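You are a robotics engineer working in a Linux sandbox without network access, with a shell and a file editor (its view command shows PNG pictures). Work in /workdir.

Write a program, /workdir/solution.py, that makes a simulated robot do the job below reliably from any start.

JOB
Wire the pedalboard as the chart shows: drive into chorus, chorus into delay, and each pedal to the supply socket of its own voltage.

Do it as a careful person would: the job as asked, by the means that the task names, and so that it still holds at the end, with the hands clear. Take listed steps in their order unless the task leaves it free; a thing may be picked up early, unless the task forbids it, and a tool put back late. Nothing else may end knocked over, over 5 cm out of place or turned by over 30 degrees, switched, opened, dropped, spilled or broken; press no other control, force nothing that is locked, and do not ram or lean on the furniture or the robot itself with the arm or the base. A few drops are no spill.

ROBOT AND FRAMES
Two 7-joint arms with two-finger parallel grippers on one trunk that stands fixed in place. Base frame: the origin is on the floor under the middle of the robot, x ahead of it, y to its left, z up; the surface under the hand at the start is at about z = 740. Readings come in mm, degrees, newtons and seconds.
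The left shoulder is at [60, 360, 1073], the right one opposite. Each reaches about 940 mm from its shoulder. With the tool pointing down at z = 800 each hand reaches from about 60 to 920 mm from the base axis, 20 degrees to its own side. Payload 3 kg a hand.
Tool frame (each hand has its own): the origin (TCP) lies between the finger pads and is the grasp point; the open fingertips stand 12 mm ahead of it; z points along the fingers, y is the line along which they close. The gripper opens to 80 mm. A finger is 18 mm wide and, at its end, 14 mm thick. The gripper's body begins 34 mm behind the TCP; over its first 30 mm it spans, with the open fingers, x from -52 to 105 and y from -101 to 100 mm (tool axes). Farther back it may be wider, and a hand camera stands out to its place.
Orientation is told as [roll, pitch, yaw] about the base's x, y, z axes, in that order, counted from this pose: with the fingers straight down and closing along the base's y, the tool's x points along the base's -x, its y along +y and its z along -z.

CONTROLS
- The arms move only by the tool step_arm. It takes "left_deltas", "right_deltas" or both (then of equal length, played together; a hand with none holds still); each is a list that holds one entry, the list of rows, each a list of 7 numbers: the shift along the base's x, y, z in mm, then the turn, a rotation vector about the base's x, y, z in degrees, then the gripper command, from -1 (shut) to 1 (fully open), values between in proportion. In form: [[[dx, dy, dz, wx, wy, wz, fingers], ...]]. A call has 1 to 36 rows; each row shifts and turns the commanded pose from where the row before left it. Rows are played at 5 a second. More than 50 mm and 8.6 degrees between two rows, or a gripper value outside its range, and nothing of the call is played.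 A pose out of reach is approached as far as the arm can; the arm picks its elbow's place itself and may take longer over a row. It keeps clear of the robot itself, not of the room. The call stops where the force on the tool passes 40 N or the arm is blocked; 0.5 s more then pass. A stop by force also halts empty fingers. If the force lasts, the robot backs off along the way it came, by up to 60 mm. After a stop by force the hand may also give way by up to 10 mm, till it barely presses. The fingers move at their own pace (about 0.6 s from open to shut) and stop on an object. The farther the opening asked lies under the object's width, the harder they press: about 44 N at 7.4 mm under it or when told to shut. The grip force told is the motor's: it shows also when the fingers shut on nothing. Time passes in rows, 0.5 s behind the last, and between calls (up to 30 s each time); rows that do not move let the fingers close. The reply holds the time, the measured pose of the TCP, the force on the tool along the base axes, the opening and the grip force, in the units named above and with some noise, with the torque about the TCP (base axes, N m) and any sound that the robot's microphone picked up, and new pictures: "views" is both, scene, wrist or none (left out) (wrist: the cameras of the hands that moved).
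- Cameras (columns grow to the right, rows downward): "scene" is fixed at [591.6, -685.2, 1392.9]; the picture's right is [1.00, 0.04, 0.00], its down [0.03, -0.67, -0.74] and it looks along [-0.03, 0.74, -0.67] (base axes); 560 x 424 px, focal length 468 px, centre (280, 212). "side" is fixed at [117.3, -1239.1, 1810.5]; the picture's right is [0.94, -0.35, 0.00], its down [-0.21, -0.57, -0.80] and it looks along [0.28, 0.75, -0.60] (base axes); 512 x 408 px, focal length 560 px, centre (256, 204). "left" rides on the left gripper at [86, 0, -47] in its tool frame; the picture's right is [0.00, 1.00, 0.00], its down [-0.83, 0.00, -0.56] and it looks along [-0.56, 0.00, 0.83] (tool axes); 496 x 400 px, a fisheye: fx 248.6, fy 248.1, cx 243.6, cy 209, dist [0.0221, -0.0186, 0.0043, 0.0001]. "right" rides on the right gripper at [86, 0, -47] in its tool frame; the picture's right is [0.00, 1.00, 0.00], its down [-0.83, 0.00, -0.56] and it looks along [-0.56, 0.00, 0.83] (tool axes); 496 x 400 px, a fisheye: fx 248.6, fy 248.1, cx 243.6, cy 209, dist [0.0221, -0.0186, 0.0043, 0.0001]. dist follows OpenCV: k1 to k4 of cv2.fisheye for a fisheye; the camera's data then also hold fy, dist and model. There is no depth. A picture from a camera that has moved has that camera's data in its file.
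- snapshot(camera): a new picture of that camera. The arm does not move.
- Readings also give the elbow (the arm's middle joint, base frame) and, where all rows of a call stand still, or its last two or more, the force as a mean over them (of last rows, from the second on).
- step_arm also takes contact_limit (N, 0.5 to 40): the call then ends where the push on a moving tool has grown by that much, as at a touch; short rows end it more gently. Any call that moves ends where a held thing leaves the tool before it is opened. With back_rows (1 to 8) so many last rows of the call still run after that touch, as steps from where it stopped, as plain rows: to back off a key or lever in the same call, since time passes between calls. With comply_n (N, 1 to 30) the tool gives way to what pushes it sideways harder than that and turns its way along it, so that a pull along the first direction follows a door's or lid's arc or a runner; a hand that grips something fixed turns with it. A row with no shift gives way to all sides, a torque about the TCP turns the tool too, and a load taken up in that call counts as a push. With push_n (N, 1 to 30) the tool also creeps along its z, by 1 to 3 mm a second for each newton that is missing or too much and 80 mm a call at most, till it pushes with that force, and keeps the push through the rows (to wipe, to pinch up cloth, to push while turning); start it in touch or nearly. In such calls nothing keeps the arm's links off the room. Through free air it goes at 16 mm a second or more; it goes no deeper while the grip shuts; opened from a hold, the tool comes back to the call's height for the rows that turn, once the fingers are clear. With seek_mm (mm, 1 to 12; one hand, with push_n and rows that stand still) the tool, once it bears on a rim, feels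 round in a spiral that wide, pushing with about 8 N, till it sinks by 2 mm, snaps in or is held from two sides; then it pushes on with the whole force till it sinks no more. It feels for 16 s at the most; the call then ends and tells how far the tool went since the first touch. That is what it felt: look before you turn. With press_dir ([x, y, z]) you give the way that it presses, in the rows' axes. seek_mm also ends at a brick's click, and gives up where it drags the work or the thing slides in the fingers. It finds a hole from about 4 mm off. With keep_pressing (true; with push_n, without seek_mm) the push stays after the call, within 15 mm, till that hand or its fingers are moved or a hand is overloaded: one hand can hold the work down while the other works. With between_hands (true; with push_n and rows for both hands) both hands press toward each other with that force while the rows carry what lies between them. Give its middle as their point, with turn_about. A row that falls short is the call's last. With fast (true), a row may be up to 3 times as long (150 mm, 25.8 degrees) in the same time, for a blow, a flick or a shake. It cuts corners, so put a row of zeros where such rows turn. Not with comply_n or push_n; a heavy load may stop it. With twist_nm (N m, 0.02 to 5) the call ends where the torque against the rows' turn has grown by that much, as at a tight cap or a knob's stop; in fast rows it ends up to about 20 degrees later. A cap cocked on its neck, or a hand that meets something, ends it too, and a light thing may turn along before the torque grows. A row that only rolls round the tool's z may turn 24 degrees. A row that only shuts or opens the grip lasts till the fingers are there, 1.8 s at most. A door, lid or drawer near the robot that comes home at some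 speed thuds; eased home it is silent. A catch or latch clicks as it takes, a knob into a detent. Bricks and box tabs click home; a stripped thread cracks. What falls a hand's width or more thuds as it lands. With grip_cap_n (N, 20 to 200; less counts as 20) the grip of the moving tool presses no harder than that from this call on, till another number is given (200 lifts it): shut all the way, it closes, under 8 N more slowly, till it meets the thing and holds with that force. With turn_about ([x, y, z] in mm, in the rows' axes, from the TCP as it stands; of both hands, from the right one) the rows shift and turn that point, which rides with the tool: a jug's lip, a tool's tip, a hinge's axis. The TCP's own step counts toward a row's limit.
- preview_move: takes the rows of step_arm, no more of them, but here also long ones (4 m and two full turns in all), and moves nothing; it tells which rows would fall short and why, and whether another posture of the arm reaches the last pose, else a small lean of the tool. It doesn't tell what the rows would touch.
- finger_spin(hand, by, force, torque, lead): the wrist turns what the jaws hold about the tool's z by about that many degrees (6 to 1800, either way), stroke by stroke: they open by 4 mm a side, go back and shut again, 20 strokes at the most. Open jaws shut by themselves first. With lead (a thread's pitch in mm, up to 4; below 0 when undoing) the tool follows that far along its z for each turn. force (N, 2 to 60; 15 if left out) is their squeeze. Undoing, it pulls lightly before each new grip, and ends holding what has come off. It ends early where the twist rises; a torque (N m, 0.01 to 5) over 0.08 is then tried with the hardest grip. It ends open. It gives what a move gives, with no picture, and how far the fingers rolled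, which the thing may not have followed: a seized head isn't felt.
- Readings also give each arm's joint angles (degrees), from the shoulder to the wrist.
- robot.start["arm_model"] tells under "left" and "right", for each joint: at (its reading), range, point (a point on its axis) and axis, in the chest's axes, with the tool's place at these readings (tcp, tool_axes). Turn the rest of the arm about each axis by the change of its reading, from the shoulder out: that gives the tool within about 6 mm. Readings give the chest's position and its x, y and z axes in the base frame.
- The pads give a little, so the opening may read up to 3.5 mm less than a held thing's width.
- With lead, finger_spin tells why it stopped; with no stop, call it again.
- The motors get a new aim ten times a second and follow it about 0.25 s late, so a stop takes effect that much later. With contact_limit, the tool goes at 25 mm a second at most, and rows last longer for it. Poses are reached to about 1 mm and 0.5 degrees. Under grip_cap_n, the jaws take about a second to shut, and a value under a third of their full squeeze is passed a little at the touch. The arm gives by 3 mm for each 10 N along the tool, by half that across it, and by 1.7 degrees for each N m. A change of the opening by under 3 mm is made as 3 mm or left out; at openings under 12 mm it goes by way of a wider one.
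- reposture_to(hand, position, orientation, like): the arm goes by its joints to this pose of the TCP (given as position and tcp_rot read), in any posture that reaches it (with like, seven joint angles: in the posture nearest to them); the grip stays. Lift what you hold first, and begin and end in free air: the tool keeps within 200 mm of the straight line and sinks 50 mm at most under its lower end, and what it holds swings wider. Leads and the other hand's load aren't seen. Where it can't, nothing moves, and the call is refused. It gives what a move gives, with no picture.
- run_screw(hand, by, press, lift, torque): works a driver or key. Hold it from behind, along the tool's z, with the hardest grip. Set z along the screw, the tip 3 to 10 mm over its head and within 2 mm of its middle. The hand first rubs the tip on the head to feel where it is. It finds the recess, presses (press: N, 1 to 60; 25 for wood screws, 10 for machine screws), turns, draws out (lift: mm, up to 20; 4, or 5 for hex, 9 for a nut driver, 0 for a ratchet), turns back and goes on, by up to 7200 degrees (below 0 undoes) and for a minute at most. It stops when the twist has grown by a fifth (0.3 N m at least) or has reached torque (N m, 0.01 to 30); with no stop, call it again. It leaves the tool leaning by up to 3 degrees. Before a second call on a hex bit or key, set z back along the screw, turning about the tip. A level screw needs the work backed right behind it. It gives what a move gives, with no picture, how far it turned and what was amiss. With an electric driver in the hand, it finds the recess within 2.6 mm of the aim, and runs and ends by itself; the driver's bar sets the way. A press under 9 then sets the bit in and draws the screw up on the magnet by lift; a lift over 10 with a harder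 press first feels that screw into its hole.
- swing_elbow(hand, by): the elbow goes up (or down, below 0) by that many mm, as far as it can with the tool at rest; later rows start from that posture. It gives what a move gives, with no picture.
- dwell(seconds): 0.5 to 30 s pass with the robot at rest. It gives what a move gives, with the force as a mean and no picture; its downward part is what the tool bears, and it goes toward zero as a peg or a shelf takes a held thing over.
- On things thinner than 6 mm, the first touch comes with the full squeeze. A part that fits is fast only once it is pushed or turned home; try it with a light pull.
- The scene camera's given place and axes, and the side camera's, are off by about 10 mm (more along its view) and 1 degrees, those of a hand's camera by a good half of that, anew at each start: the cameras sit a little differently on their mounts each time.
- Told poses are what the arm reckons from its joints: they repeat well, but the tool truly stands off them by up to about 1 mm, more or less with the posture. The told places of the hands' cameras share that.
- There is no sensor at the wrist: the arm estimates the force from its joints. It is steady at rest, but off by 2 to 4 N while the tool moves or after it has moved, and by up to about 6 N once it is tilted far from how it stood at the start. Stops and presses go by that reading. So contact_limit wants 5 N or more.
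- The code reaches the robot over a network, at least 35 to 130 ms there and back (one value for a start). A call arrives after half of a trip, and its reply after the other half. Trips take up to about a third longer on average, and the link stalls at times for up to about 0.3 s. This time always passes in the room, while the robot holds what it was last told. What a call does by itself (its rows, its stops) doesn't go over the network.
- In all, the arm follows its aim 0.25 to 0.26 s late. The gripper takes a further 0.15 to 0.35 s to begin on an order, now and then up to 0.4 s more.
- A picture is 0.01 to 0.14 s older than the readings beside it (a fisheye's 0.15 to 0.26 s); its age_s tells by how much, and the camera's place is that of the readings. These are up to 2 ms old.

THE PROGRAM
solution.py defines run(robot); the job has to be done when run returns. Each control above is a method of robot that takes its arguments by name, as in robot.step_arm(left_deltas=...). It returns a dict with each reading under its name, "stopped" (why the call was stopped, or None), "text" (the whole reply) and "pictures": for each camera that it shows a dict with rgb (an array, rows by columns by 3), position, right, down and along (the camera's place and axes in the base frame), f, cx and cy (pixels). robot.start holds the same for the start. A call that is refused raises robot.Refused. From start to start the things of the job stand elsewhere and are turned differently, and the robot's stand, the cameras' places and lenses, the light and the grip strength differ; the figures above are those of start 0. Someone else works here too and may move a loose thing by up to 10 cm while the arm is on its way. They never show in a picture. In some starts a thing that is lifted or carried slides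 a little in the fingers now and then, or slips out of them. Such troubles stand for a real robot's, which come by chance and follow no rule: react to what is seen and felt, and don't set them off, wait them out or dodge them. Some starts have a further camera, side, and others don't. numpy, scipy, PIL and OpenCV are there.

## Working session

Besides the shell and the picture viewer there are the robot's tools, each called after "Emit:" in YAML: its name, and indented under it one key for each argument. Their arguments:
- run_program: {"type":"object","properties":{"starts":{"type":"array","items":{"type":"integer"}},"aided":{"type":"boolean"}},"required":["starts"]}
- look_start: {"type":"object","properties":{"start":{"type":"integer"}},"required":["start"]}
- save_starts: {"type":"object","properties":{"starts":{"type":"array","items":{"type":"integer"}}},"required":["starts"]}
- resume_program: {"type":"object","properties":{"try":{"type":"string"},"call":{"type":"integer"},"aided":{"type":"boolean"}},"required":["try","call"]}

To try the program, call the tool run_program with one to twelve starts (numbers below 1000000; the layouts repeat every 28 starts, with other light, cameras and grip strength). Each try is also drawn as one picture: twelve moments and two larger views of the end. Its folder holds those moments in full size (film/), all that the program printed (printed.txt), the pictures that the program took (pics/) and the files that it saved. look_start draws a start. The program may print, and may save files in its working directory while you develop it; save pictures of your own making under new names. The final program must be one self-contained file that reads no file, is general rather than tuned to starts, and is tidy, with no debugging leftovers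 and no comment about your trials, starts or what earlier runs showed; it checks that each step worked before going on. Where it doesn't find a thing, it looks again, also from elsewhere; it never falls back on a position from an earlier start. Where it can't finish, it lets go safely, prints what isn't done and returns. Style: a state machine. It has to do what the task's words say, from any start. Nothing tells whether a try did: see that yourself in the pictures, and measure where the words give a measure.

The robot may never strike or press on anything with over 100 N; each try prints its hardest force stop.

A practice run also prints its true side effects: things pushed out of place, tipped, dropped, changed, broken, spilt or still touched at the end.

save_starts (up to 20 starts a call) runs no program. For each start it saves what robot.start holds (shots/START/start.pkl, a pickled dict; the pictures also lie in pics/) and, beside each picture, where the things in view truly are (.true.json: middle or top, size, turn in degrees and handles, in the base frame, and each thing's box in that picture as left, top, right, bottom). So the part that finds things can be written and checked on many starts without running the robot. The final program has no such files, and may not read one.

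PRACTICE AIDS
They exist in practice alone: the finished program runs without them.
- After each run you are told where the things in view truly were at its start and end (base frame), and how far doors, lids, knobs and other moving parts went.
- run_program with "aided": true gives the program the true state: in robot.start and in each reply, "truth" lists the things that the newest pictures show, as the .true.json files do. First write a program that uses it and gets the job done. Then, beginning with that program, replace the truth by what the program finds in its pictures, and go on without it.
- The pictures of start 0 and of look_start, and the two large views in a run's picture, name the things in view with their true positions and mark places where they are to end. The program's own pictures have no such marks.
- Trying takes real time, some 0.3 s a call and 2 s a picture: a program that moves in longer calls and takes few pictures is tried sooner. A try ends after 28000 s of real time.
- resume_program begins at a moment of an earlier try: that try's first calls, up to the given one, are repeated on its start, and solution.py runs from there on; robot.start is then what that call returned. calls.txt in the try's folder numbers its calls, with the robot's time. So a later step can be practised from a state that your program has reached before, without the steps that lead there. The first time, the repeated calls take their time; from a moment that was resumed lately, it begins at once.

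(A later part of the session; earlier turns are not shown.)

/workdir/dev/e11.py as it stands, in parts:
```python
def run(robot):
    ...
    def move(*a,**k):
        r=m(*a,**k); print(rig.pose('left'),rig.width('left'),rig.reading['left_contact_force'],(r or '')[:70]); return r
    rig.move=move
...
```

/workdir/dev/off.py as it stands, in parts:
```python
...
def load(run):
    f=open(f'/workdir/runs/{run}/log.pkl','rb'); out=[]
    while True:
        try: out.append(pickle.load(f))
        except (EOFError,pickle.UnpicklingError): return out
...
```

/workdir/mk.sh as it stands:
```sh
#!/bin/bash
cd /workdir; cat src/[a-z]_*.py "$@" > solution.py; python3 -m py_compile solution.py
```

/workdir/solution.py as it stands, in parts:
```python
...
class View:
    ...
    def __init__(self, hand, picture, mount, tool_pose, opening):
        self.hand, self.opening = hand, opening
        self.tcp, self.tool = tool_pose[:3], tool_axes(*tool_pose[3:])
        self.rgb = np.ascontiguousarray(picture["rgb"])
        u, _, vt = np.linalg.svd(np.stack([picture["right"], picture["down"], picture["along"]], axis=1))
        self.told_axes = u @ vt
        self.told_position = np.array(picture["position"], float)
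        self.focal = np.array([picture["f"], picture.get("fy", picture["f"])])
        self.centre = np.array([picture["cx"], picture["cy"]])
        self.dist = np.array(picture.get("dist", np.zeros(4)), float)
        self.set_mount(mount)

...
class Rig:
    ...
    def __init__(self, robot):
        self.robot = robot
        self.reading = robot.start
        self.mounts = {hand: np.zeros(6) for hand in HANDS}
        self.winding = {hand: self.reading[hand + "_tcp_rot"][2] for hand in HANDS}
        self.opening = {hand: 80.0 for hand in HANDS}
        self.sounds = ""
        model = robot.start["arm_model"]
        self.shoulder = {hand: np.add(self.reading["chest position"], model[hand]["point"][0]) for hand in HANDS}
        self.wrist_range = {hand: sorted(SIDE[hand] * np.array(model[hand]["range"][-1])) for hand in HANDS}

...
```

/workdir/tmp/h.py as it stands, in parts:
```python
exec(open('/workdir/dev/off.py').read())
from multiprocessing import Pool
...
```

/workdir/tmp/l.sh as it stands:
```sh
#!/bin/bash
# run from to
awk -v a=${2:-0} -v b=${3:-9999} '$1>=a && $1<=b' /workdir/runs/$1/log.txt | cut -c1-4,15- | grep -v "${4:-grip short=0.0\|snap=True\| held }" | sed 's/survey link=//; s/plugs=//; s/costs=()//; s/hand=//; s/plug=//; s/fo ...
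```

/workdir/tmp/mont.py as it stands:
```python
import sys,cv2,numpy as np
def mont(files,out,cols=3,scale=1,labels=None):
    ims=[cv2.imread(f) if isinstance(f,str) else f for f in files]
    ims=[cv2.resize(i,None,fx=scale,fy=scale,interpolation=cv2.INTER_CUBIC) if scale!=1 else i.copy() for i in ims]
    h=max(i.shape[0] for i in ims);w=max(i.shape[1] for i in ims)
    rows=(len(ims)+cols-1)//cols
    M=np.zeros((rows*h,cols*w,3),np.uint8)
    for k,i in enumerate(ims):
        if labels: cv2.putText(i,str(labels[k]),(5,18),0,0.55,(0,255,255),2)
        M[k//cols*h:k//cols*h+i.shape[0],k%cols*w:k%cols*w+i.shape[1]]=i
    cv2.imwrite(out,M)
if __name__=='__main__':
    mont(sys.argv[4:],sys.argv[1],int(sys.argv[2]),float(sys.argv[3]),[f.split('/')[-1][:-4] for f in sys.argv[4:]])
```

Emit:
run_program:
  starts: [3048,3049,3050,3051,3024,3027,3031,3032,3038,3041,3042,3045]
  aided: false

```text
start 3048: the program ran to its end; ended at 612 s after 312 calls; force stops 0; side effects: none; picture: runs/038_start3048/film.png
truly, at the start (base frame, mm): patch lead middle [656.0, 145.0, 745.0]; patch plug middle [642.0, 270.0, 747.0], turned 3.0 degrees; patch plug middle [660.0, 19.0, 747.0], turned -178.0 degrees; patch lead middle [626.0, -111.0, 743.0]; patch plug middle [609.0, 14.0, 747.0], turned -172.0 degrees; patch plug middle [645.0, -236.0, 747.0], turned 8.0 degrees; power lead middle [471.0, -37.0, 742.0]; power plug middle [481.0, 209.0, 745.0], turned 177.0 degrees; power plug middle [460.0, -282.0, 745.0], turned 177.0 degrees; power lead middle [665.0, -93.0, 742.0]; power plug middle [613.0, 147.0, 745.0], turned -160.0 degrees; power plug middle [678.0, -337.0, 745.0], turned -179.0 degrees; power lead middle [663.0, 123.0,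 745.0]; power plug middle [675.0, 362.0, 746.0], turned 3.0 degrees; power plug middle [554.0, -67.0, 746.0], turned 134.0 degrees; switch ring middle [564.0, -456.0, 757.0], turned -90.0 degrees
truly, at the end (base frame, mm): patch lead middle [602.0, 141.0, 767.0]; patch plug middle [677.0, 169.0, 776.0], turned -92.0 degrees; patch plug middle [677.0, 113.0, 776.0], turned -88.0 degrees; patch lead middle [602.0, 24.0, 766.0]; patch plug middle [677.0, -5.0, 776.0], turned 93.0 degrees; patch plug middle [677.0, 51.0, 776.0], turned 83.0 degrees; power lead middle [559.0, -54.0, 754.0]; power plug middle [667.0, -201.0, 776.0], turned 95.0 degrees; power plug middle [667.0, 82.0, 776.0], turned 93.0 degrees; power lead middle [542.0, -100.0, 755.0]; power plug middle [667.0, -36.0, 776.0], turned 100.0 degrees; power plug middle [667.0, -170.0, 776.0], turned 64.0 degrees; power lead middle [574.0, 34.0, 754.0]; power plug middle [667.0, -139.0, 776.0], turned -98.0 degrees; power plug middle [667.0, 200.0, 776.0], turned -85.0 degrees; thumb wheel middle [516.0, -456.0, 758.0], turned -90.0 degrees
The pedalboard is wired.

start 3049: the program ran to its end; ended at 569 s after 290 calls; force stops 0; side effects: none; picture: runs/038_start3049/film.png
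truly, at the start (base frame, mm): patch lead middle [690.0, 351.0, 743.0]; patch plug middle [720.0, 473.0, 747.0], turned 167.0 degrees; patch plug middle [662.0, 228.0, 747.0], turned -13.0 degrees; patch lead middle [709.0, -68.0, 743.0]; patch plug middle [695.0, 56.0, 747.0], turned -178.0 degrees; patch plug middle [742.0, -189.0, 747.0], turned 17.0 degrees; power lead middle [558.0, 117.0, 742.0]; power plug middle [554.0, 363.0, 745.0], turned -179.0 degrees; power plug middle [561.0, -129.0, 745.0], turned -179.0 degrees; power lead middle [713.0, 137.0, 743.0]; power plug middle [712.0, 382.0, 745.0], turned -179.0 degrees; power plug middle [690.0, -105.0, 746.0], turned -30.0 degrees; power lead middle [613.0, 108.0, 742.0]; power plug middle [613.0, 354.0, 745.0], turned 180.0 degrees; power plug middle [614.0, -137.0, 745.0], turned 180.0 degrees; thumb wheel middle [566.0, -356.0, 758.0], turned -90.0 degrees
truly, at the end (base frame, mm): patch lead middle [653.0, 241.0, 765.0]; patch plug middle [727.0, 269.0, 776.0], turned 90.0 degrees; patch plug middle [727.0, 213.0, 776.0], turned 88.0 degrees; patch lead middle [652.0, 123.0, 766.0]; patch plug middle [727.0, 95.0, 776.0], turned 91.0 degrees; patch plug middle [727.0, 151.0, 776.0], turned 89.0 degrees; power lead middle [609.0, 45.0, 753.0]; power plug middle [717.0, 182.0, 776.0], turned 98.0 degrees; power plug middle [717.0, -101.0, 776.0], turned 76.0 degrees; power lead middle [591.0, 1.0, 756.0]; power plug middle [717.0, 64.0, 776.0], turned 94.0 degrees; power plug middle [717.0, -70.0, 776.0], turned 84.0 degrees; power lead middle [624.0, 132.0, 754.0]; power plug middle [717.0, 300.0, 776.0], turned -100.0 degrees; power plug middle [717.0, -39.0, 776.0], turned -90.0 degrees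; thumb wheel middle [566.0, -356.0, 758.0], turned -90.0 degrees
The pedalboard is wired.

start 3050: the program ran to its end; ended at 530 s after 252 calls; force stops 0; side effects: none; picture: runs/038_start3050/film.png
truly, at the start (base frame, mm): patch lead middle [660.0, 249.0, 743.0]; patch plug middle [707.0, 366.0, 747.0], turned 158.0 degrees; patch plug middle [615.0, 132.0, 747.0], turned -22.0 degrees; patch lead middle [624.0, -158.0, 743.0]; patch plug middle [623.0, -32.0, 747.0], turned -179.0 degrees; patch plug middle [627.0, -284.0, 747.0], turned 1.0 degrees; power lead middle [482.0, -43.0, 742.0]; power plug middle [501.0, 202.0, 745.0], turned 175.0 degrees; power plug middle [462.0, -288.0, 745.0], turned 175.0 degrees; power lead middle [534.0, 3.0, 742.0]; power plug middle [557.0, 248.0, 745.0], turned 175.0 degrees; power plug middle [511.0, -242.0, 745.0], turned 175.0 degrees; power lead middle [586.0, -14.0, 742.0]; power plug middle [588.0, 232.0, 745.0], turned 179.0 degrees; power plug middle [584.0, -259.0, 745.0], turned 179.0 degrees; switch ring middle [564.0, -456.0, 757.0], turned -90.0 degrees
truly, at the end (base frame, mm): patch lead middle [603.0, 140.0, 766.0]; patch plug middle [677.0, 169.0, 776.0], turned 92.0 degrees; patch plug middle [677.0, 113.0, 776.0], turned 87.0 degrees; patch lead middle [603.0, 29.0, 767.0]; patch plug middle [677.0, 51.0, 776.0], turned 91.0 degrees; patch plug middle [677.0, -5.0, 776.0], turned 89.0 degrees; power lead middle [559.0, -55.0, 754.0]; power plug middle [667.0, -201.0, 776.0], turned 113.0 degrees; power plug middle [667.0, 82.0, 776.0], turned 88.0 degrees; power lead middle [575.0, 35.0, 753.0]; power plug middle [667.0, -139.0, 775.0], turned 78.0 degrees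; power plug middle [667.0, 200.0, 776.0], turned -71.0 degrees; power lead middle [542.0, -105.0, 755.0]; power plug middle [667.0, -36.0, 776.0], turned 101.0 degrees; power plug middle [667.0, -170.0, 776.0], turned 87.0 degrees; thumb wheel middle [516.0, -456.0, 758.0], turned -90.0 degrees
The pedalboard is wired.

start 3051: the program ran to its end; ended at 499 s after 246 calls; force stops 0; side effects: none; picture: runs/038_start3051/film.png
truly, at the start (base frame, mm): patch lead middle [665.0, 216.0, 743.0]; patch plug middle [667.0, 342.0, 747.0], turned 179.0 degrees; patch plug middle [665.0, 90.0, 747.0], turned -1.0 degrees; patch lead middle [714.0, -132.0, 743.0]; patch plug middle [705.0, -7.0, 747.0], turned 5.0 degrees; patch plug middle [717.0, -258.0, 747.0], turned -179.0 degrees; power lead middle [551.0, 185.0, 742.0]; power plug middle [577.0, 430.0, 745.0], turned 174.0 degrees; power plug middle [524.0, -59.0, 745.0], turned 174.0 degrees; power lead middle [610.0, -33.0, 742.0]; power plug middle [593.0, 212.0, 745.0], turned -176.0 degrees; power plug middle [628.0, -279.0, 745.0], turned -176.0 degrees; power lead middle [719.0, 151.0, 742.0]; power plug middle [719.0, 397.0, 745.0], turned 180.0 degrees; power plug middle [719.0, -95.0, 745.0], turned 180.0 degrees; thumb wheel middle [566.0, -406.0, 758.0], turned -90.0 degrees
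truly, at the end (base frame, mm): patch lead middle [653.0, 191.0, 766.0]; patch plug middle [727.0, 219.0, 776.0], turned 91.0 degrees; patch plug middle [727.0, 163.0, 776.0], turned 88.0 degrees; patch lead middle [653.0, 73.0, 766.0]; patch plug middle [727.0, 45.0, 776.0], turned -92.0 degrees; patch plug middle [727.0, 101.0, 776.0], turned -89.0 degrees; power lead middle [624.0, 84.0, 754.0]; power plug middle [717.0, 250.0, 776.0], turned 103.0 degrees; power plug middle [717.0, -89.0, 776.0], turned -86.0 degrees; power lead middle [609.0, -4.0, 754.0]; power plug middle [717.0, 132.0, 776.0], turned -94.0 degrees; power plug middle [717.0, -151.0, 776.0], turned -65.0 degrees; power lead middle [592.0, -56.0, 755.0]; power plug middle [717.0, -120.0, 776.0], turned -98.0 degrees; power plug middle [717.0, 14.0, 776.0], turned 84.0 degrees; thumb wheel middle [566.0, -406.0, 758.0], turned -90.0 degrees
The pedalboard is wired.

start 3024: the program ran to its end; ended at 615 s after 311 calls; force stops 0; side effects: none; picture: runs/038_start3024/film.png
truly, at the start (base frame, mm): patch lead middle [677.0, 201.0, 743.0]; patch plug middle [685.0, 327.0, 747.0], turned 177.0 degrees; patch plug middle [671.0, 75.0, 747.0], turned -3.0 degrees; patch lead middle [616.0, -186.0, 743.0]; patch plug middle [638.0, -62.0, 747.0], turned 170.0 degrees; patch plug middle [595.0, -310.0, 747.0], turned -10.0 degrees; power lead middle [492.0, -85.0, 742.0]; power plug middle [452.0, 157.0, 745.0], turned -171.0 degrees; power plug middle [532.0, -328.0, 745.0], turned -171.0 degrees; power lead middle [594.0, 129.0, 742.0]; power plug middle [621.0, 373.0, 745.0], turned 174.0 degrees; power plug middle [568.0, -116.0, 745.0], turned 174.0 degrees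; power lead middle [650.0, 29.0, 742.0]; power plug middle [651.0, 275.0, 745.0], turned 180.0 degrees; power plug middle [649.0, -217.0, 745.0], turned 180.0 degrees; thumb wheel middle [516.0, -456.0, 758.0], turned -90.0 degrees
truly, at the end (base frame, mm): patch lead middle [603.0, 28.0, 766.0]; patch plug middle [677.0, -5.0, 776.0], turned -90.0 degrees; patch plug middle [677.0, 51.0, 776.0], turned -87.0 degrees; patch lead middle [603.0, 142.0, 766.0]; patch plug middle [677.0, 113.0, 776.0], turned -91.0 degrees; patch plug middle [677.0, 169.0, 776.0], turned -90.0 degrees; power lead middle [559.0, -51.0, 754.0]; power plug middle [667.0, 82.0, 776.0], turned -91.0 degrees; power plug middle [667.0, -201.0, 776.0], turned -90.0 degrees; power lead middle [574.0, 34.0, 755.0]; power plug middle [667.0, 200.0, 776.0], turned -91.0 degrees; power plug middle [667.0, -139.0, 776.0], turned -87.0 degrees; power lead middle [542.0, -108.0, 755.0]; power plug middle [667.0, -170.0, 776.0], turned -87.0 degrees; power plug middle [667.0, -36.0, 776.0], turned -66.0 degrees; thumb wheel middle [516.0, -456.0, 758.0], turned -90.0 degrees
The pedalboard is wired.

start 3027: the program ran to its end; ended at 537 s after 271 calls; force stops 0; side effects: none; picture: runs/038_start3027/film.png
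truly, at the start (base frame, mm): patch lead middle [659.0, 313.0, 743.0]; patch plug middle [692.0, 435.0, 747.0], turned -17.0 degrees; patch plug middle [639.0, 189.0, 747.0], turned 175.0 degrees; patch lead middle [646.0, -17.0, 749.0]; patch plug middle [649.0, 108.0, 747.0], turned 175.0 degrees; patch plug middle [669.0, -140.0, 747.0], turned 11.0 degrees; power lead middle [608.0, 248.0, 743.0]; power plug middle [573.0, 491.0, 746.0], turned -171.0 degrees; power plug middle [646.0, 5.0, 745.0], turned 5.0 degrees; power lead middle [541.0, 212.0, 742.0]; power plug middle [532.0, 457.0, 745.0], turned -178.0 degrees; power plug middle [551.0, -34.0, 745.0], turned -178.0 degrees; power lead middle [626.0, 52.0, 744.0]; power plug middle [645.0, 295.0, 746.0], turned -161.0 degrees; power plug middle [600.0, -192.0, 745.0], turned -2.0 degrees; switch ring middle [564.0, -356.0, 757.0], turned -90.0 degrees
truly, at the end (base frame, mm): patch lead middle [603.0, 240.0, 764.0]; patch plug middle [677.0, 269.0, 776.0], turned -92.0 degrees; patch plug middle [677.0, 213.0, 776.0], turned -88.0 degrees; patch lead middle [602.0, 119.0, 770.0]; patch plug middle [677.0, 95.0, 776.0], turned 90.0 degrees; patch plug middle [677.0, 151.0, 776.0], turned 90.0 degrees; power lead middle [542.0, -3.0, 756.0]; power plug middle [667.0, -70.0, 777.0], turned 177.0 degrees; power plug middle [667.0, 64.0, 776.0], turned 87.0 degrees; power lead middle [560.0, 44.0, 753.0]; power plug middle [667.0, -101.0, 776.0], turned 95.0 degrees; power plug middle [667.0, 182.0, 776.0], turned -79.0 degrees; power lead middle [576.0, 130.0, 756.0]; power plug middle [667.0, -39.0, 776.0], turned -89.0 degrees; power plug middle [667.0, 300.0, 776.0], turned -91.0 degrees; thumb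 wheel middle [516.0, -356.0, 758.0], turned -90.0 degrees
The pedalboard is wired.

start 3031: the program ran to its end; ended at 643 s after 321 calls; force stops 0; side effects: none; picture: runs/038_start3031/film.png
truly, at the start (base frame, mm): patch lead middle [660.0, 99.0, 743.0]; patch plug middle [650.0, 224.0, 747.0], turned -175.0 degrees; patch plug middle [673.0, -27.0, 747.0], turned 5.0 degrees; patch lead middle [646.0, -139.0, 743.0]; patch plug middle [625.0, -15.0, 747.0], turned -170.0 degrees; patch plug middle [669.0, -263.0, 747.0], turned 10.0 degrees; power lead middle [474.0, -41.0, 742.0]; power plug middle [462.0, 205.0, 745.0], turned -177.0 degrees; power plug middle [485.0, -286.0, 745.0], turned -177.0 degrees; power lead middle [565.0, 100.0, 743.0]; power plug middle [593.0, 344.0, 745.0], turned -5.0 degrees; power plug middle [540.0, -144.0, 745.0], turned 178.0 degrees; power lead middle [567.0, -42.0, 744.0]; power plug middle [586.0, 200.0, 745.0], turned 172.0 degrees; power plug middle [546.0, -284.0, 745.0], turned -8.0 degrees; switch ring middle [564.0, -456.0, 757.0], turned -90.0 degrees
truly, at the end (base frame, mm): patch lead middle [603.0, 144.0, 767.0]; patch plug middle [677.0, 113.0, 776.0], turned -90.0 degrees; patch plug middle [677.0, 169.0, 776.0], turned -90.0 degrees; patch lead middle [602.0, 23.0, 767.0]; patch plug middle [677.0, -5.0, 776.0], turned 98.0 degrees; patch plug middle [677.0, 51.0, 776.0], turned 54.0 degrees; power lead middle [542.0, -106.0, 754.0]; power plug middle [667.0, -36.0, 776.0], turned -83.0 degrees; power plug middle [667.0, -170.0, 776.0], turned -8.0 degrees; power lead middle [573.0, 32.0, 755.0]; power plug middle [667.0, 200.0, 776.0], turned -91.0 degrees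; power plug middle [667.0, -139.0, 776.0], turned -85.0 degrees; power lead middle [558.0, -59.0, 754.0]; power plug middle [667.0, -201.0, 776.0], turned 89.0 degrees; power plug middle [667.0, 82.0, 776.0], turned 89.0 degrees; thumb wheel middle [516.0, -456.0, 758.0], turned -90.0 degrees
APPROACH: something lies against the plug
The pedalboard is wired.

start 3032: the program ran to its end; ended at 601 s after 290 calls; force stops 0; side effects: none; picture: runs/038_start3032/film.png
truly, at the start (base frame, mm): patch lead middle [682.0, 227.0, 743.0]; patch plug middle [708.0, 350.0, 747.0], turned 168.0 degrees; patch plug middle [657.0, 104.0, 747.0], turned -16.0 degrees; patch lead middle [690.0, -79.0, 744.0]; patch plug middle [712.0, 45.0, 747.0], turned 176.0 degrees; patch plug middle [674.0, -204.0, 747.0], turned -8.0 degrees; power lead middle [554.0, 25.0, 742.0]; power plug middle [561.0, 271.0, 745.0], turned 178.0 degrees; power plug middle [547.0, -221.0, 745.0], turned 178.0 degrees; power lead middle [672.0, 124.0, 742.0]; power plug middle [631.0, 366.0, 745.0], turned -171.0 degrees; power plug middle [713.0, -118.0, 745.0], turned -174.0 degrees; power lead middle [606.0, 93.0, 742.0]; power plug middle [587.0, 338.0, 745.0], turned -176.0 degrees; power plug middle [625.0, -152.0, 745.0], turned -176.0 degrees; thumb wheel middle [566.0, -456.0, 758.0], turned -90.0 degrees
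truly, at the end (base frame, mm): patch lead middle [653.0, 140.0, 766.0]; patch plug middle [727.0, 169.0, 776.0], turned -147.0 degrees; patch plug middle [727.0, 113.0, 776.0], turned -84.0 degrees; patch lead middle [653.0, 21.0, 766.0]; patch plug middle [727.0, 51.0, 776.0], turned 90.0 degrees; patch plug middle [727.0, -5.0, 776.0], turned 88.0 degrees; power lead middle [591.0, -101.0, 756.0]; power plug middle [717.0, -170.0, 776.0], turned 129.0 degrees; power plug middle [717.0, -36.0, 776.0], turned 87.0 degrees; power lead middle [624.0, 33.0, 754.0]; power plug middle [717.0, 200.0, 776.0], turned 96.0 degrees; power plug middle [717.0, -139.0, 776.0], turned -74.0 degrees; power lead middle [609.0, -56.0, 753.0]; power plug middle [717.0, 82.0, 776.0], turned 101.0 degrees; power plug middle [717.0, -201.0, 776.0], turned -72.0 degrees; thumb wheel middle [566.0, -456.0, 758.0], turned -90.0 degrees
APPROACH: something lies against the plug
The pedalboard is wired.

start 3038: the program ran to its end; ended at 598 s after 289 calls; force stops 0; side effects: none; picture: runs/038_start3038/film.png
truly, at the start (base frame, mm): patch lead middle [784.0, 304.0, 743.0]; patch plug middle [823.0, 424.0, 747.0], turned 161.0 degrees; patch plug middle [753.0, 182.0, 747.0], turned -14.0 degrees; patch lead middle [747.0, -47.0, 743.0]; patch plug middle [727.0, 78.0, 747.0], turned -170.0 degrees; patch plug middle [769.0, -171.0, 747.0], turned 10.0 degrees; power lead middle [572.0, 79.0, 742.0]; power plug middle [597.0, 324.0, 745.0], turned 174.0 degrees; power plug middle [547.0, -165.0, 745.0], turned 174.0 degrees; power lead middle [633.0, -28.0, 742.0]; power plug middle [632.0, 218.0, 745.0], turned -180.0 degrees; power plug middle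 [634.0, -274.0, 745.0], turned -180.0 degrees; power lead middle [671.0, -24.0, 742.0]; power plug middle [674.0, 221.0, 745.0], turned 179.0 degrees; power plug middle [667.0, -270.0, 745.0], turned 179.0 degrees; thumb wheel middle [616.0, -406.0, 758.0], turned -90.0 degrees
truly, at the end (base frame, mm): patch lead middle [702.0, 191.0, 766.0]; patch plug middle [777.0, 219.0, 776.0], turned 90.0 degrees; patch plug middle [777.0, 163.0, 776.0], turned 57.0 degrees; patch lead middle [703.0, 74.0, 765.0]; patch plug middle [777.0, 45.0, 776.0], turned -91.0 degrees; patch plug middle [777.0, 101.0, 776.0], turned -88.0 degrees; power lead middle [674.0, 84.0, 754.0]; power plug middle [767.0, 250.0, 776.0], turned 97.0 degrees; power plug middle [767.0, -89.0, 776.0], turned -87.0 degrees; power lead middle [642.0, -55.0, 754.0]; power plug middle [767.0, 14.0, 776.0], turned -94.0 degrees; power plug middle [767.0, -120.0, 776.0], turned 90.0 degrees; power lead middle [659.0, -5.0, 754.0]; power plug middle [767.0, 132.0, 776.0], turned 94.0 degrees; power plug middle [767.0, -151.0, 776.0], turned 82.0 degrees; thumb wheel middle [616.0, -406.0, 758.0], turned -90.0 degrees
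APPROACH: something lies against the plug
The pedalboard is wired.

start 3041: the program ran to its end; ended at 619 s after 313 calls; force stops 0; side effects: none; picture: runs/038_start3041/film.png
truly, at the start (base frame, mm): patch lead middle [688.0, 224.0, 743.0]; patch plug middle [707.0, 348.0, 747.0], turned 171.0 degrees; patch plug middle [671.0, 99.0, 747.0], turned -8.0 degrees; patch lead middle [690.0, -125.0, 743.0]; patch plug middle [695.0, 1.0, 747.0], turned 178.0 degrees; patch plug middle [686.0, -251.0, 747.0], turned -2.0 degrees; power lead middle [531.0, 10.0, 742.0]; power plug middle [511.0, 255.0, 745.0], turned -175.0 degrees; power plug middle [552.0, -235.0, 745.0], turned -175.0 degrees; power lead middle [632.0, 143.0, 742.0]; power plug middle [667.0, 386.0, 745.0], turned 172.0 degrees; power plug middle [597.0, -101.0, 745.0], turned 1.0 degrees; power lead middle [663.0, 22.0, 743.0]; power plug middle [703.0, 264.0, 746.0], turned -70.0 degrees; power plug middle [653.0, -223.0, 745.0], turned -179.0 degrees; switch ring middle [614.0, -406.0, 757.0], turned -90.0 degrees
truly, at the end (base frame, mm): patch lead middle [653.0, 72.0, 766.0]; patch plug middle [727.0, 101.0, 776.0], turned -92.0 degrees; patch plug middle [727.0, 45.0, 776.0], turned -88.0 degrees; patch lead middle [652.0, 191.0, 766.0]; patch plug middle [727.0, 219.0, 776.0], turned 91.0 degrees; patch plug middle [727.0, 163.0, 776.0], turned 84.0 degrees; power lead middle [609.0, -4.0, 755.0]; power plug middle [717.0, 132.0, 776.0], turned -103.0 degrees; power plug middle [717.0, -151.0, 776.0], turned 37.0 degrees; power lead middle [624.0, 81.0, 755.0]; power plug middle [717.0, 250.0, 776.0], turned -106.0 degrees; power plug middle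 [717.0, -89.0, 776.0], turned -85.0 degrees; power lead middle [592.0, -53.0, 755.0]; power plug middle [717.0, 14.0, 776.0], turned -93.0 degrees; power plug middle [717.0, -120.0, 776.0], turned 69.0 degrees; thumb wheel middle [566.0, -406.0, 758.0], turned -90.0 degrees
The pedalboard is wired.

start 3042: the program ran to its end; ended at 566 s after 291 calls; force stops 1, the hardest at 40 N; side effects: none; picture: runs/038_start3042/film.png
truly, at the start (base frame, mm): patch lead middle [690.0, 353.0, 743.0]; patch plug middle [686.0, 478.0, 747.0], turned -172.0 degrees; patch plug middle [672.0, 228.0, 747.0], turned -12.0 degrees; patch lead middle [723.0, -94.0, 743.0]; patch plug middle [690.0, 27.0, 747.0], turned -165.0 degrees; patch plug middle [760.0, -215.0, 747.0], turned 18.0 degrees; power lead middle [570.0, 134.0, 743.0]; power plug middle [570.0, 374.0, 745.0], turned -12.0 degrees; power plug middle [570.0, -106.0, 745.0], turned 167.0 degrees; power lead middle [560.0, 61.0, 742.0]; power plug middle [588.0, 304.0, 745.0], turned 178.0 degrees; power plug middle [536.0, -183.0, 745.0], turned -6.0 degrees; power lead middle [713.0, 190.0, 748.0]; power plug middle [726.0, 432.0, 746.0], turned 179.0 degrees; thumb wheel middle [566.0, -356.0, 758.0], turned -90.0 degrees; switch ring middle [614.0, -356.0, 757.0], turned -90.0 degrees
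truly, at the end (base frame, mm): patch lead middle [652.0, 241.0, 766.0]; patch plug middle [727.0, 269.0, 776.0], turned 92.0 degrees; patch plug middle [727.0, 213.0, 776.0], turned -87.0 degrees; patch lead middle [653.0, 123.0, 765.0]; patch plug middle [727.0, 151.0, 776.0], turned 90.0 degrees; patch plug middle [727.0, 95.0, 776.0], turned 89.0 degrees; power lead middle [624.0, 134.0, 754.0]; power plug middle [717.0, 300.0, 776.0], turned -97.0 degrees; power plug middle [717.0, -39.0, 776.0], turned -88.0 degrees; power lead middle [610.0, 47.0, 753.0]; power plug middle [717.0, -101.0, 776.0], turned 94.0 degrees; power plug middle [717.0, 182.0, 776.0], turned -89.0 degrees; power lead middle [592.0, -6.0, 757.0]; power plug middle [717.0, -70.0, 776.0], turned 96.0 degrees; power plug middle [717.0, 64.0, 776.0], turned 86.0 degrees; thumb wheel middle [566.0, -356.0, 758.0], turned -90.0 degrees
The pedalboard is wired.

start 3045: the program ran to its end; ended at 548 s after 272 calls; force stops 0; side effects: none; picture: runs/038_start3045/film.png
truly, at the start (base frame, mm): patch lead middle [633.0, 175.0, 745.0]; patch plug middle [603.0, 298.0, 747.0], turned 15.0 degrees; patch plug middle [648.0, 50.0, 747.0], turned -173.0 degrees; patch lead middle [636.0, -256.0, 743.0]; patch plug middle [632.0, -130.0, 747.0], turned -178.0 degrees; patch plug middle [643.0, -382.0, 747.0], turned 3.0 degrees; power lead middle [567.0, -150.0, 742.0]; power plug middle [605.0, 92.0, 745.0], turned 170.0 degrees; power plug middle [524.0, -392.0, 745.0], turned 169.0 degrees; power lead middle [500.0, -51.0, 742.0]; power plug middle [491.0, 189.0, 745.0], turned -169.0 degrees; power plug middle [408.0, -258.0, 745.0], turned -51.0 degrees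; power lead middle [667.0, -11.0, 742.0]; power plug middle [689.0, 234.0, 746.0], turned 14.0 degrees; power plug middle [654.0, -256.0, 745.0], turned -179.0 degrees; thumb wheel middle [516.0, -506.0, 758.0], turned -90.0 degrees
truly, at the end (base frame, mm): patch lead middle [602.0, -29.0, 767.0]; patch plug middle [677.0, 1.0, 776.0], turned -90.0 degrees; patch plug middle [677.0, -55.0, 776.0], turned -90.0 degrees; patch lead middle [603.0, 91.0, 766.0]; patch plug middle [677.0, 63.0, 776.0], turned 91.0 degrees; patch plug middle [677.0, 119.0, 776.0], turned 88.0 degrees; power lead middle [560.0, -101.0, 754.0]; power plug middle [667.0, 32.0, 776.0], turned -90.0 degrees; power plug middle [667.0, -251.0, 776.0], turned 90.0 degrees; power lead middle [574.0, -16.0, 754.0]; power plug middle [667.0, -189.0, 776.0], turned 90.0 degrees; power plug middle [667.0, 150.0, 776.0], turned 93.0 degrees; power lead middle [541.0, -152.0, 755.0]; power plug middle [667.0, -220.0, 775.0], turned -79.0 degrees; power plug middle [667.0, -86.0, 776.0], turned -91.0 degrees; thumb wheel middle [516.0, -506.0, 758.0], turned -90.0 degrees
The pedalboard is wired.
```

```bash
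cd /workdir; awk 'NR>36{d=$2-p; n=substr($4,1,2); if(n=="sn") printf "s "; else if(n=="pr") printf "\n%s@%s P ",$1,$2; else printf "%s%.1f ",(n=="st"?"":n),d} {p=$2}' runs/038_start3042/calls.txt; echo; cmp solution.py runs/038_start3042/solution.py && echo same
```

```text
s re1.1 5.5 
40@43.1 P 4.3 s 1.5 1.4 2.4 1.9 4.0 dw5.5 4.4 s 2.1 6.3 1.7 1.7 2.3 s s 2.5 s s 4.5 
62@90.2 P 5.9 s 1.7 1.3 2.4 2.0 6.3 s 2.7 6.2 2.1 1.6 2.4 s s 2.6 s s re1.6 3.3 
83@132.8 P 3.4 s 1.6 1.4 2.4 1.1 1.5 2.4 1.1 1.4 2.6 1.9 1.6 3.0 s s 2.6 s s 3.1 
104@164.1 P 3.2 s 1.6 1.3 2.6 2.0 3.2 dw5.6 4.3 s 2.0 4.5 1.8 1.0 2.3 1.6 2.4 s s 2.6 s s 3.7 
128@210.1 P 6.2 s 1.6 1.4 2.5 2.0 6.4 s 2.0 6.4 1.8 1.6 2.3 s s 2.5 s s re1.4 5.1 
149@253.7 P 4.0 s 1.6 1.4 2.4 1.9 4.6 dw14.5 6.6 1.8 4.3 1.7 1.6 2.4 s s 2.6 s s 4.0 
170@309.3 P 4.8 s 1.6 1.3 2.4 2.0 4.9 1.8 4.1 2.0 1.6 2.8 s s 2.5 s s re1.3 4.5 
190@347.2 P 4.8 s 1.6 1.4 2.5 2.0 4.6 dw14.5 6.6 1.7 4.5 2.0 1.5 2.4 s s 2.6 s s 3.7 
211@403.8 P 3.0 s 1.5 1.3 2.6 2.0 5.5 1.8 4.1 1.8 1.6 5.9 s s 2.6 s s re1.3 3.1 
231@442.3 P 3.6 s 1.6 1.3 2.6 2.7 2.2 1.0 1.3 2.6 2.0 1.5 3.2 s s 2.6 s s 4.0 
251@474.8 P 3.7 s 1.5 1.6 2.3 2.1 4.5 dw14.6 6.5 1.8 4.0 1.9 1.6 3.0 s s 2.5 s s re1.3 3.0 
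273@531.1 P 4.8 s 1.5 1.4 2.3 1.8 4.8 1.7 3.6 2.0 1.6 3.1 s s 2.1 s s 3.4 
same
```

View /workdir/runs/038_start3042/film.png

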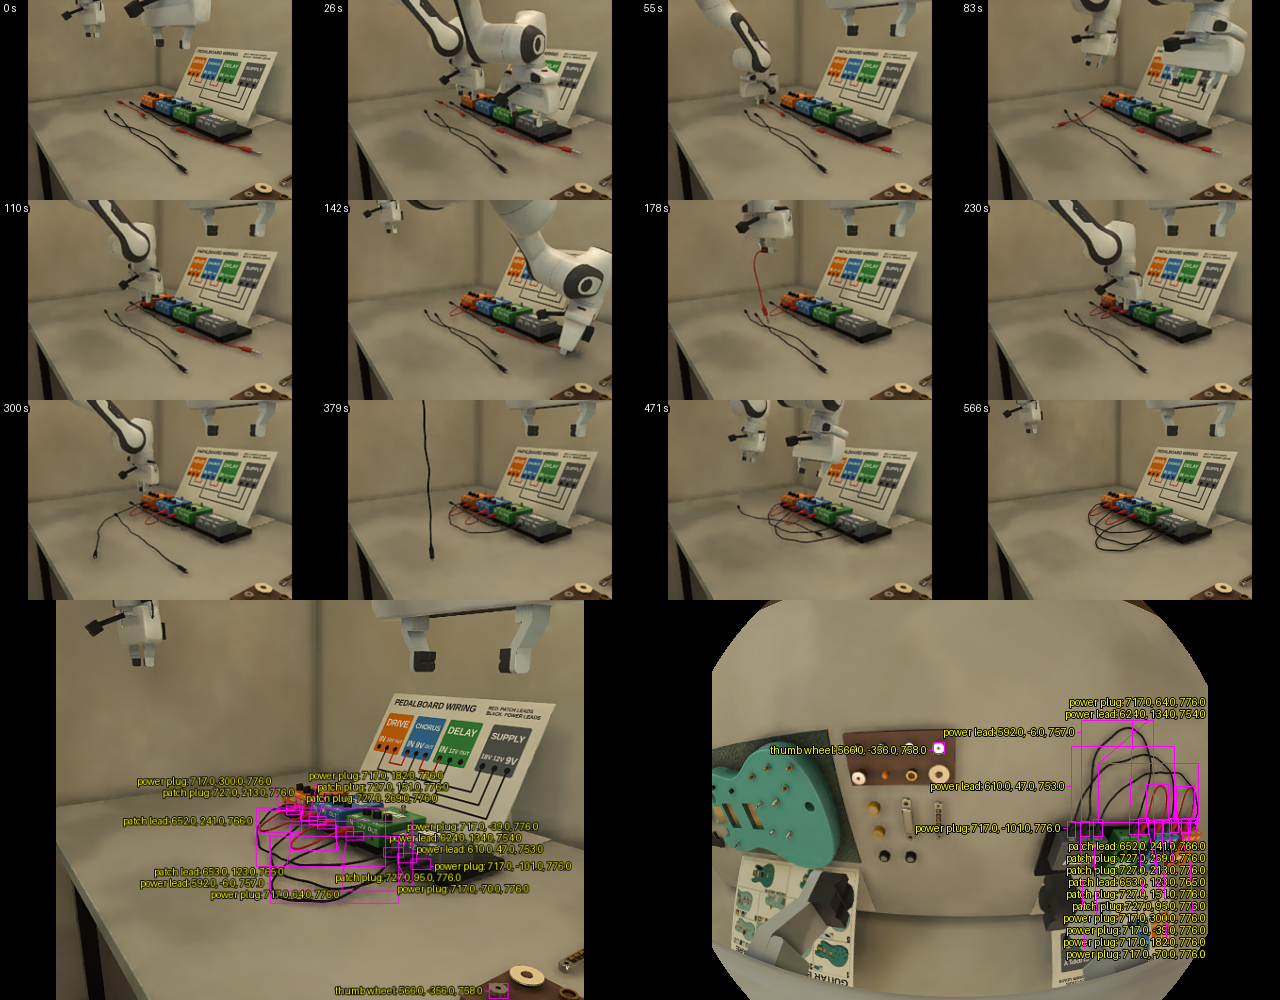

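```bash
cd /workdir && cat > dev/e12.py <<'E'
LOG.enough=lambda: LOG.time>200
E
./mk.sh dev/e12.py && echo "038_start3042 0 SURVEY" > resume.txt
```

```text
(no output)
```

Emit:
run_program:
  starts: [3042]
  aided: true

```text
start 3042: the program ran to its end; ended at 247 s after 139 calls; force stops 0; side effects: none; picture: runs/039_start3042/film.png
truly, at the start (base frame, mm): patch lead middle [690.0, 353.0, 743.0]; patch plug middle [686.0, 478.0, 747.0], turned -172.0 degrees; patch plug middle [672.0, 228.0, 747.0], turned -12.0 degrees; patch lead middle [723.0, -94.0, 743.0]; patch plug middle [690.0, 27.0, 747.0], turned -165.0 degrees; patch plug middle [760.0, -215.0, 747.0], turned 18.0 degrees; power lead middle [570.0, 134.0, 743.0]; power plug middle [570.0, 374.0, 745.0], turned -12.0 degrees; power plug middle [570.0, -106.0, 745.0], turned 167.0 degrees; power lead middle [560.0, 61.0, 742.0]; power plug middle [588.0, 304.0, 745.0], turned 178.0 degrees; power plug middle [536.0, -183.0, 745.0], turned -6.0 degrees; power lead middle [713.0, 190.0, 748.0]; power plug middle [726.0, 432.0, 746.0], turned 179.0 degrees; thumb wheel middle [566.0, -356.0, 758.0], turned -90.0 degrees; switch ring middle [614.0, -356.0, 757.0], turned -90.0 degrees
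truly, at the end (base frame, mm): patch lead middle [653.0, 241.0, 765.0]; patch plug middle [727.0, 269.0, 776.0], turned 91.0 degrees; patch plug middle [727.0, 213.0, 776.0], turned 90.0 degrees; patch lead middle [653.0, 123.0, 766.0]; patch plug middle [727.0, 151.0, 776.0], turned 92.0 degrees; patch plug middle [727.0, 95.0, 776.0], turned 84.0 degrees; power lead middle [570.0, 135.0, 743.0]; power plug middle [571.0, 375.0, 746.0], turned -12.0 degrees; power plug middle [572.0, -106.0, 746.0], turned -12.0 degrees; power lead middle [556.0, 62.0, 742.0]; power plug middle [588.0, 305.0, 746.0], turned 171.0 degrees; power plug middle [536.0, -184.0, 746.0], turned 175.0 degrees; power lead middle [713.0, 190.0, 748.0]; power plug middle [726.0, 432.0, 746.0], turned 179.0 degrees; thumb wheel middle [566.0, -356.0, 758.0], turned -90.0 degrees; thumb wheel middle [566.0, -402.0, 758.0], turned -90.0 degrees
Not done: drive to supply, chorus to supply, delay to supply.
```

```bash
cd /workdir && cp old/final2.py solution.py && tmp/l.sh 039_start3042 78 100 xxx; cat > tmp/f.py <<'E'
exec(open('/workdir/dev/off.py').read())
# force left after shutting, against the grasp, over all logged grips
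for d in sorted(glob.glob('/workdir/runs/0[23]*')):
    run=os.path.basename(d)
    if not os.path.exists(d+'/log.pkl') or run<'029': continue
    L=load(run); prev=None
    for e in L:
        if e['kind']!='move': continue
        if e['tag']=='grip' and not len(list(e['paths'].values())[0]) and prev:
            h=list(e['paths'])[0]; r=e['reading']; q=prev['reading']
            F=np.subtract(r[h+'_contact_force'],q[h+'_contact_force'])
            if np.linalg.norm(F)>7 or e['stopped']: print(run,e['call'],'F',F,'z',q[h+'_position'][2],'rot',q[h+'_tcp_rot'],'w',q[h+'_width'],r[h+'_width'],'dpos',np.subtract(r[h+'_position'],q[h+'_position']),(e['stopped'] or '')[:90])
        prev=e
E
python3 tmp/f.py | cut -c1-260
```

```text
 81 patch n=2 (696,18@105:0.97 760,-205@-70:0.92) exp=None
 83 PLAN right 760,-205@-70:0.92 g=(-4 12 15 0) yaw=-58.5 to=[ 579.8 -225.3 753.9 0. 15. -58.5] cost=27.6
 85 close (758,-205@-72:0.97)
 88 grip short=0 crowded=False dz=0.2
031_start149 108 F [ 1.   0.6 -0.4] z 754.6 rot [0.1, -10.0, -92.2] w 29.2 25.2 dpos [ 0.4 -0.1 -1.1] stopped in row 1 (left hand): the force on the tool passed its limit at 40 N (the readings
```

```bash
cd /workdir && cmp solution.py runs/038_start3042/solution.py && echo "final file in place"
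```

```text
final file in place
```

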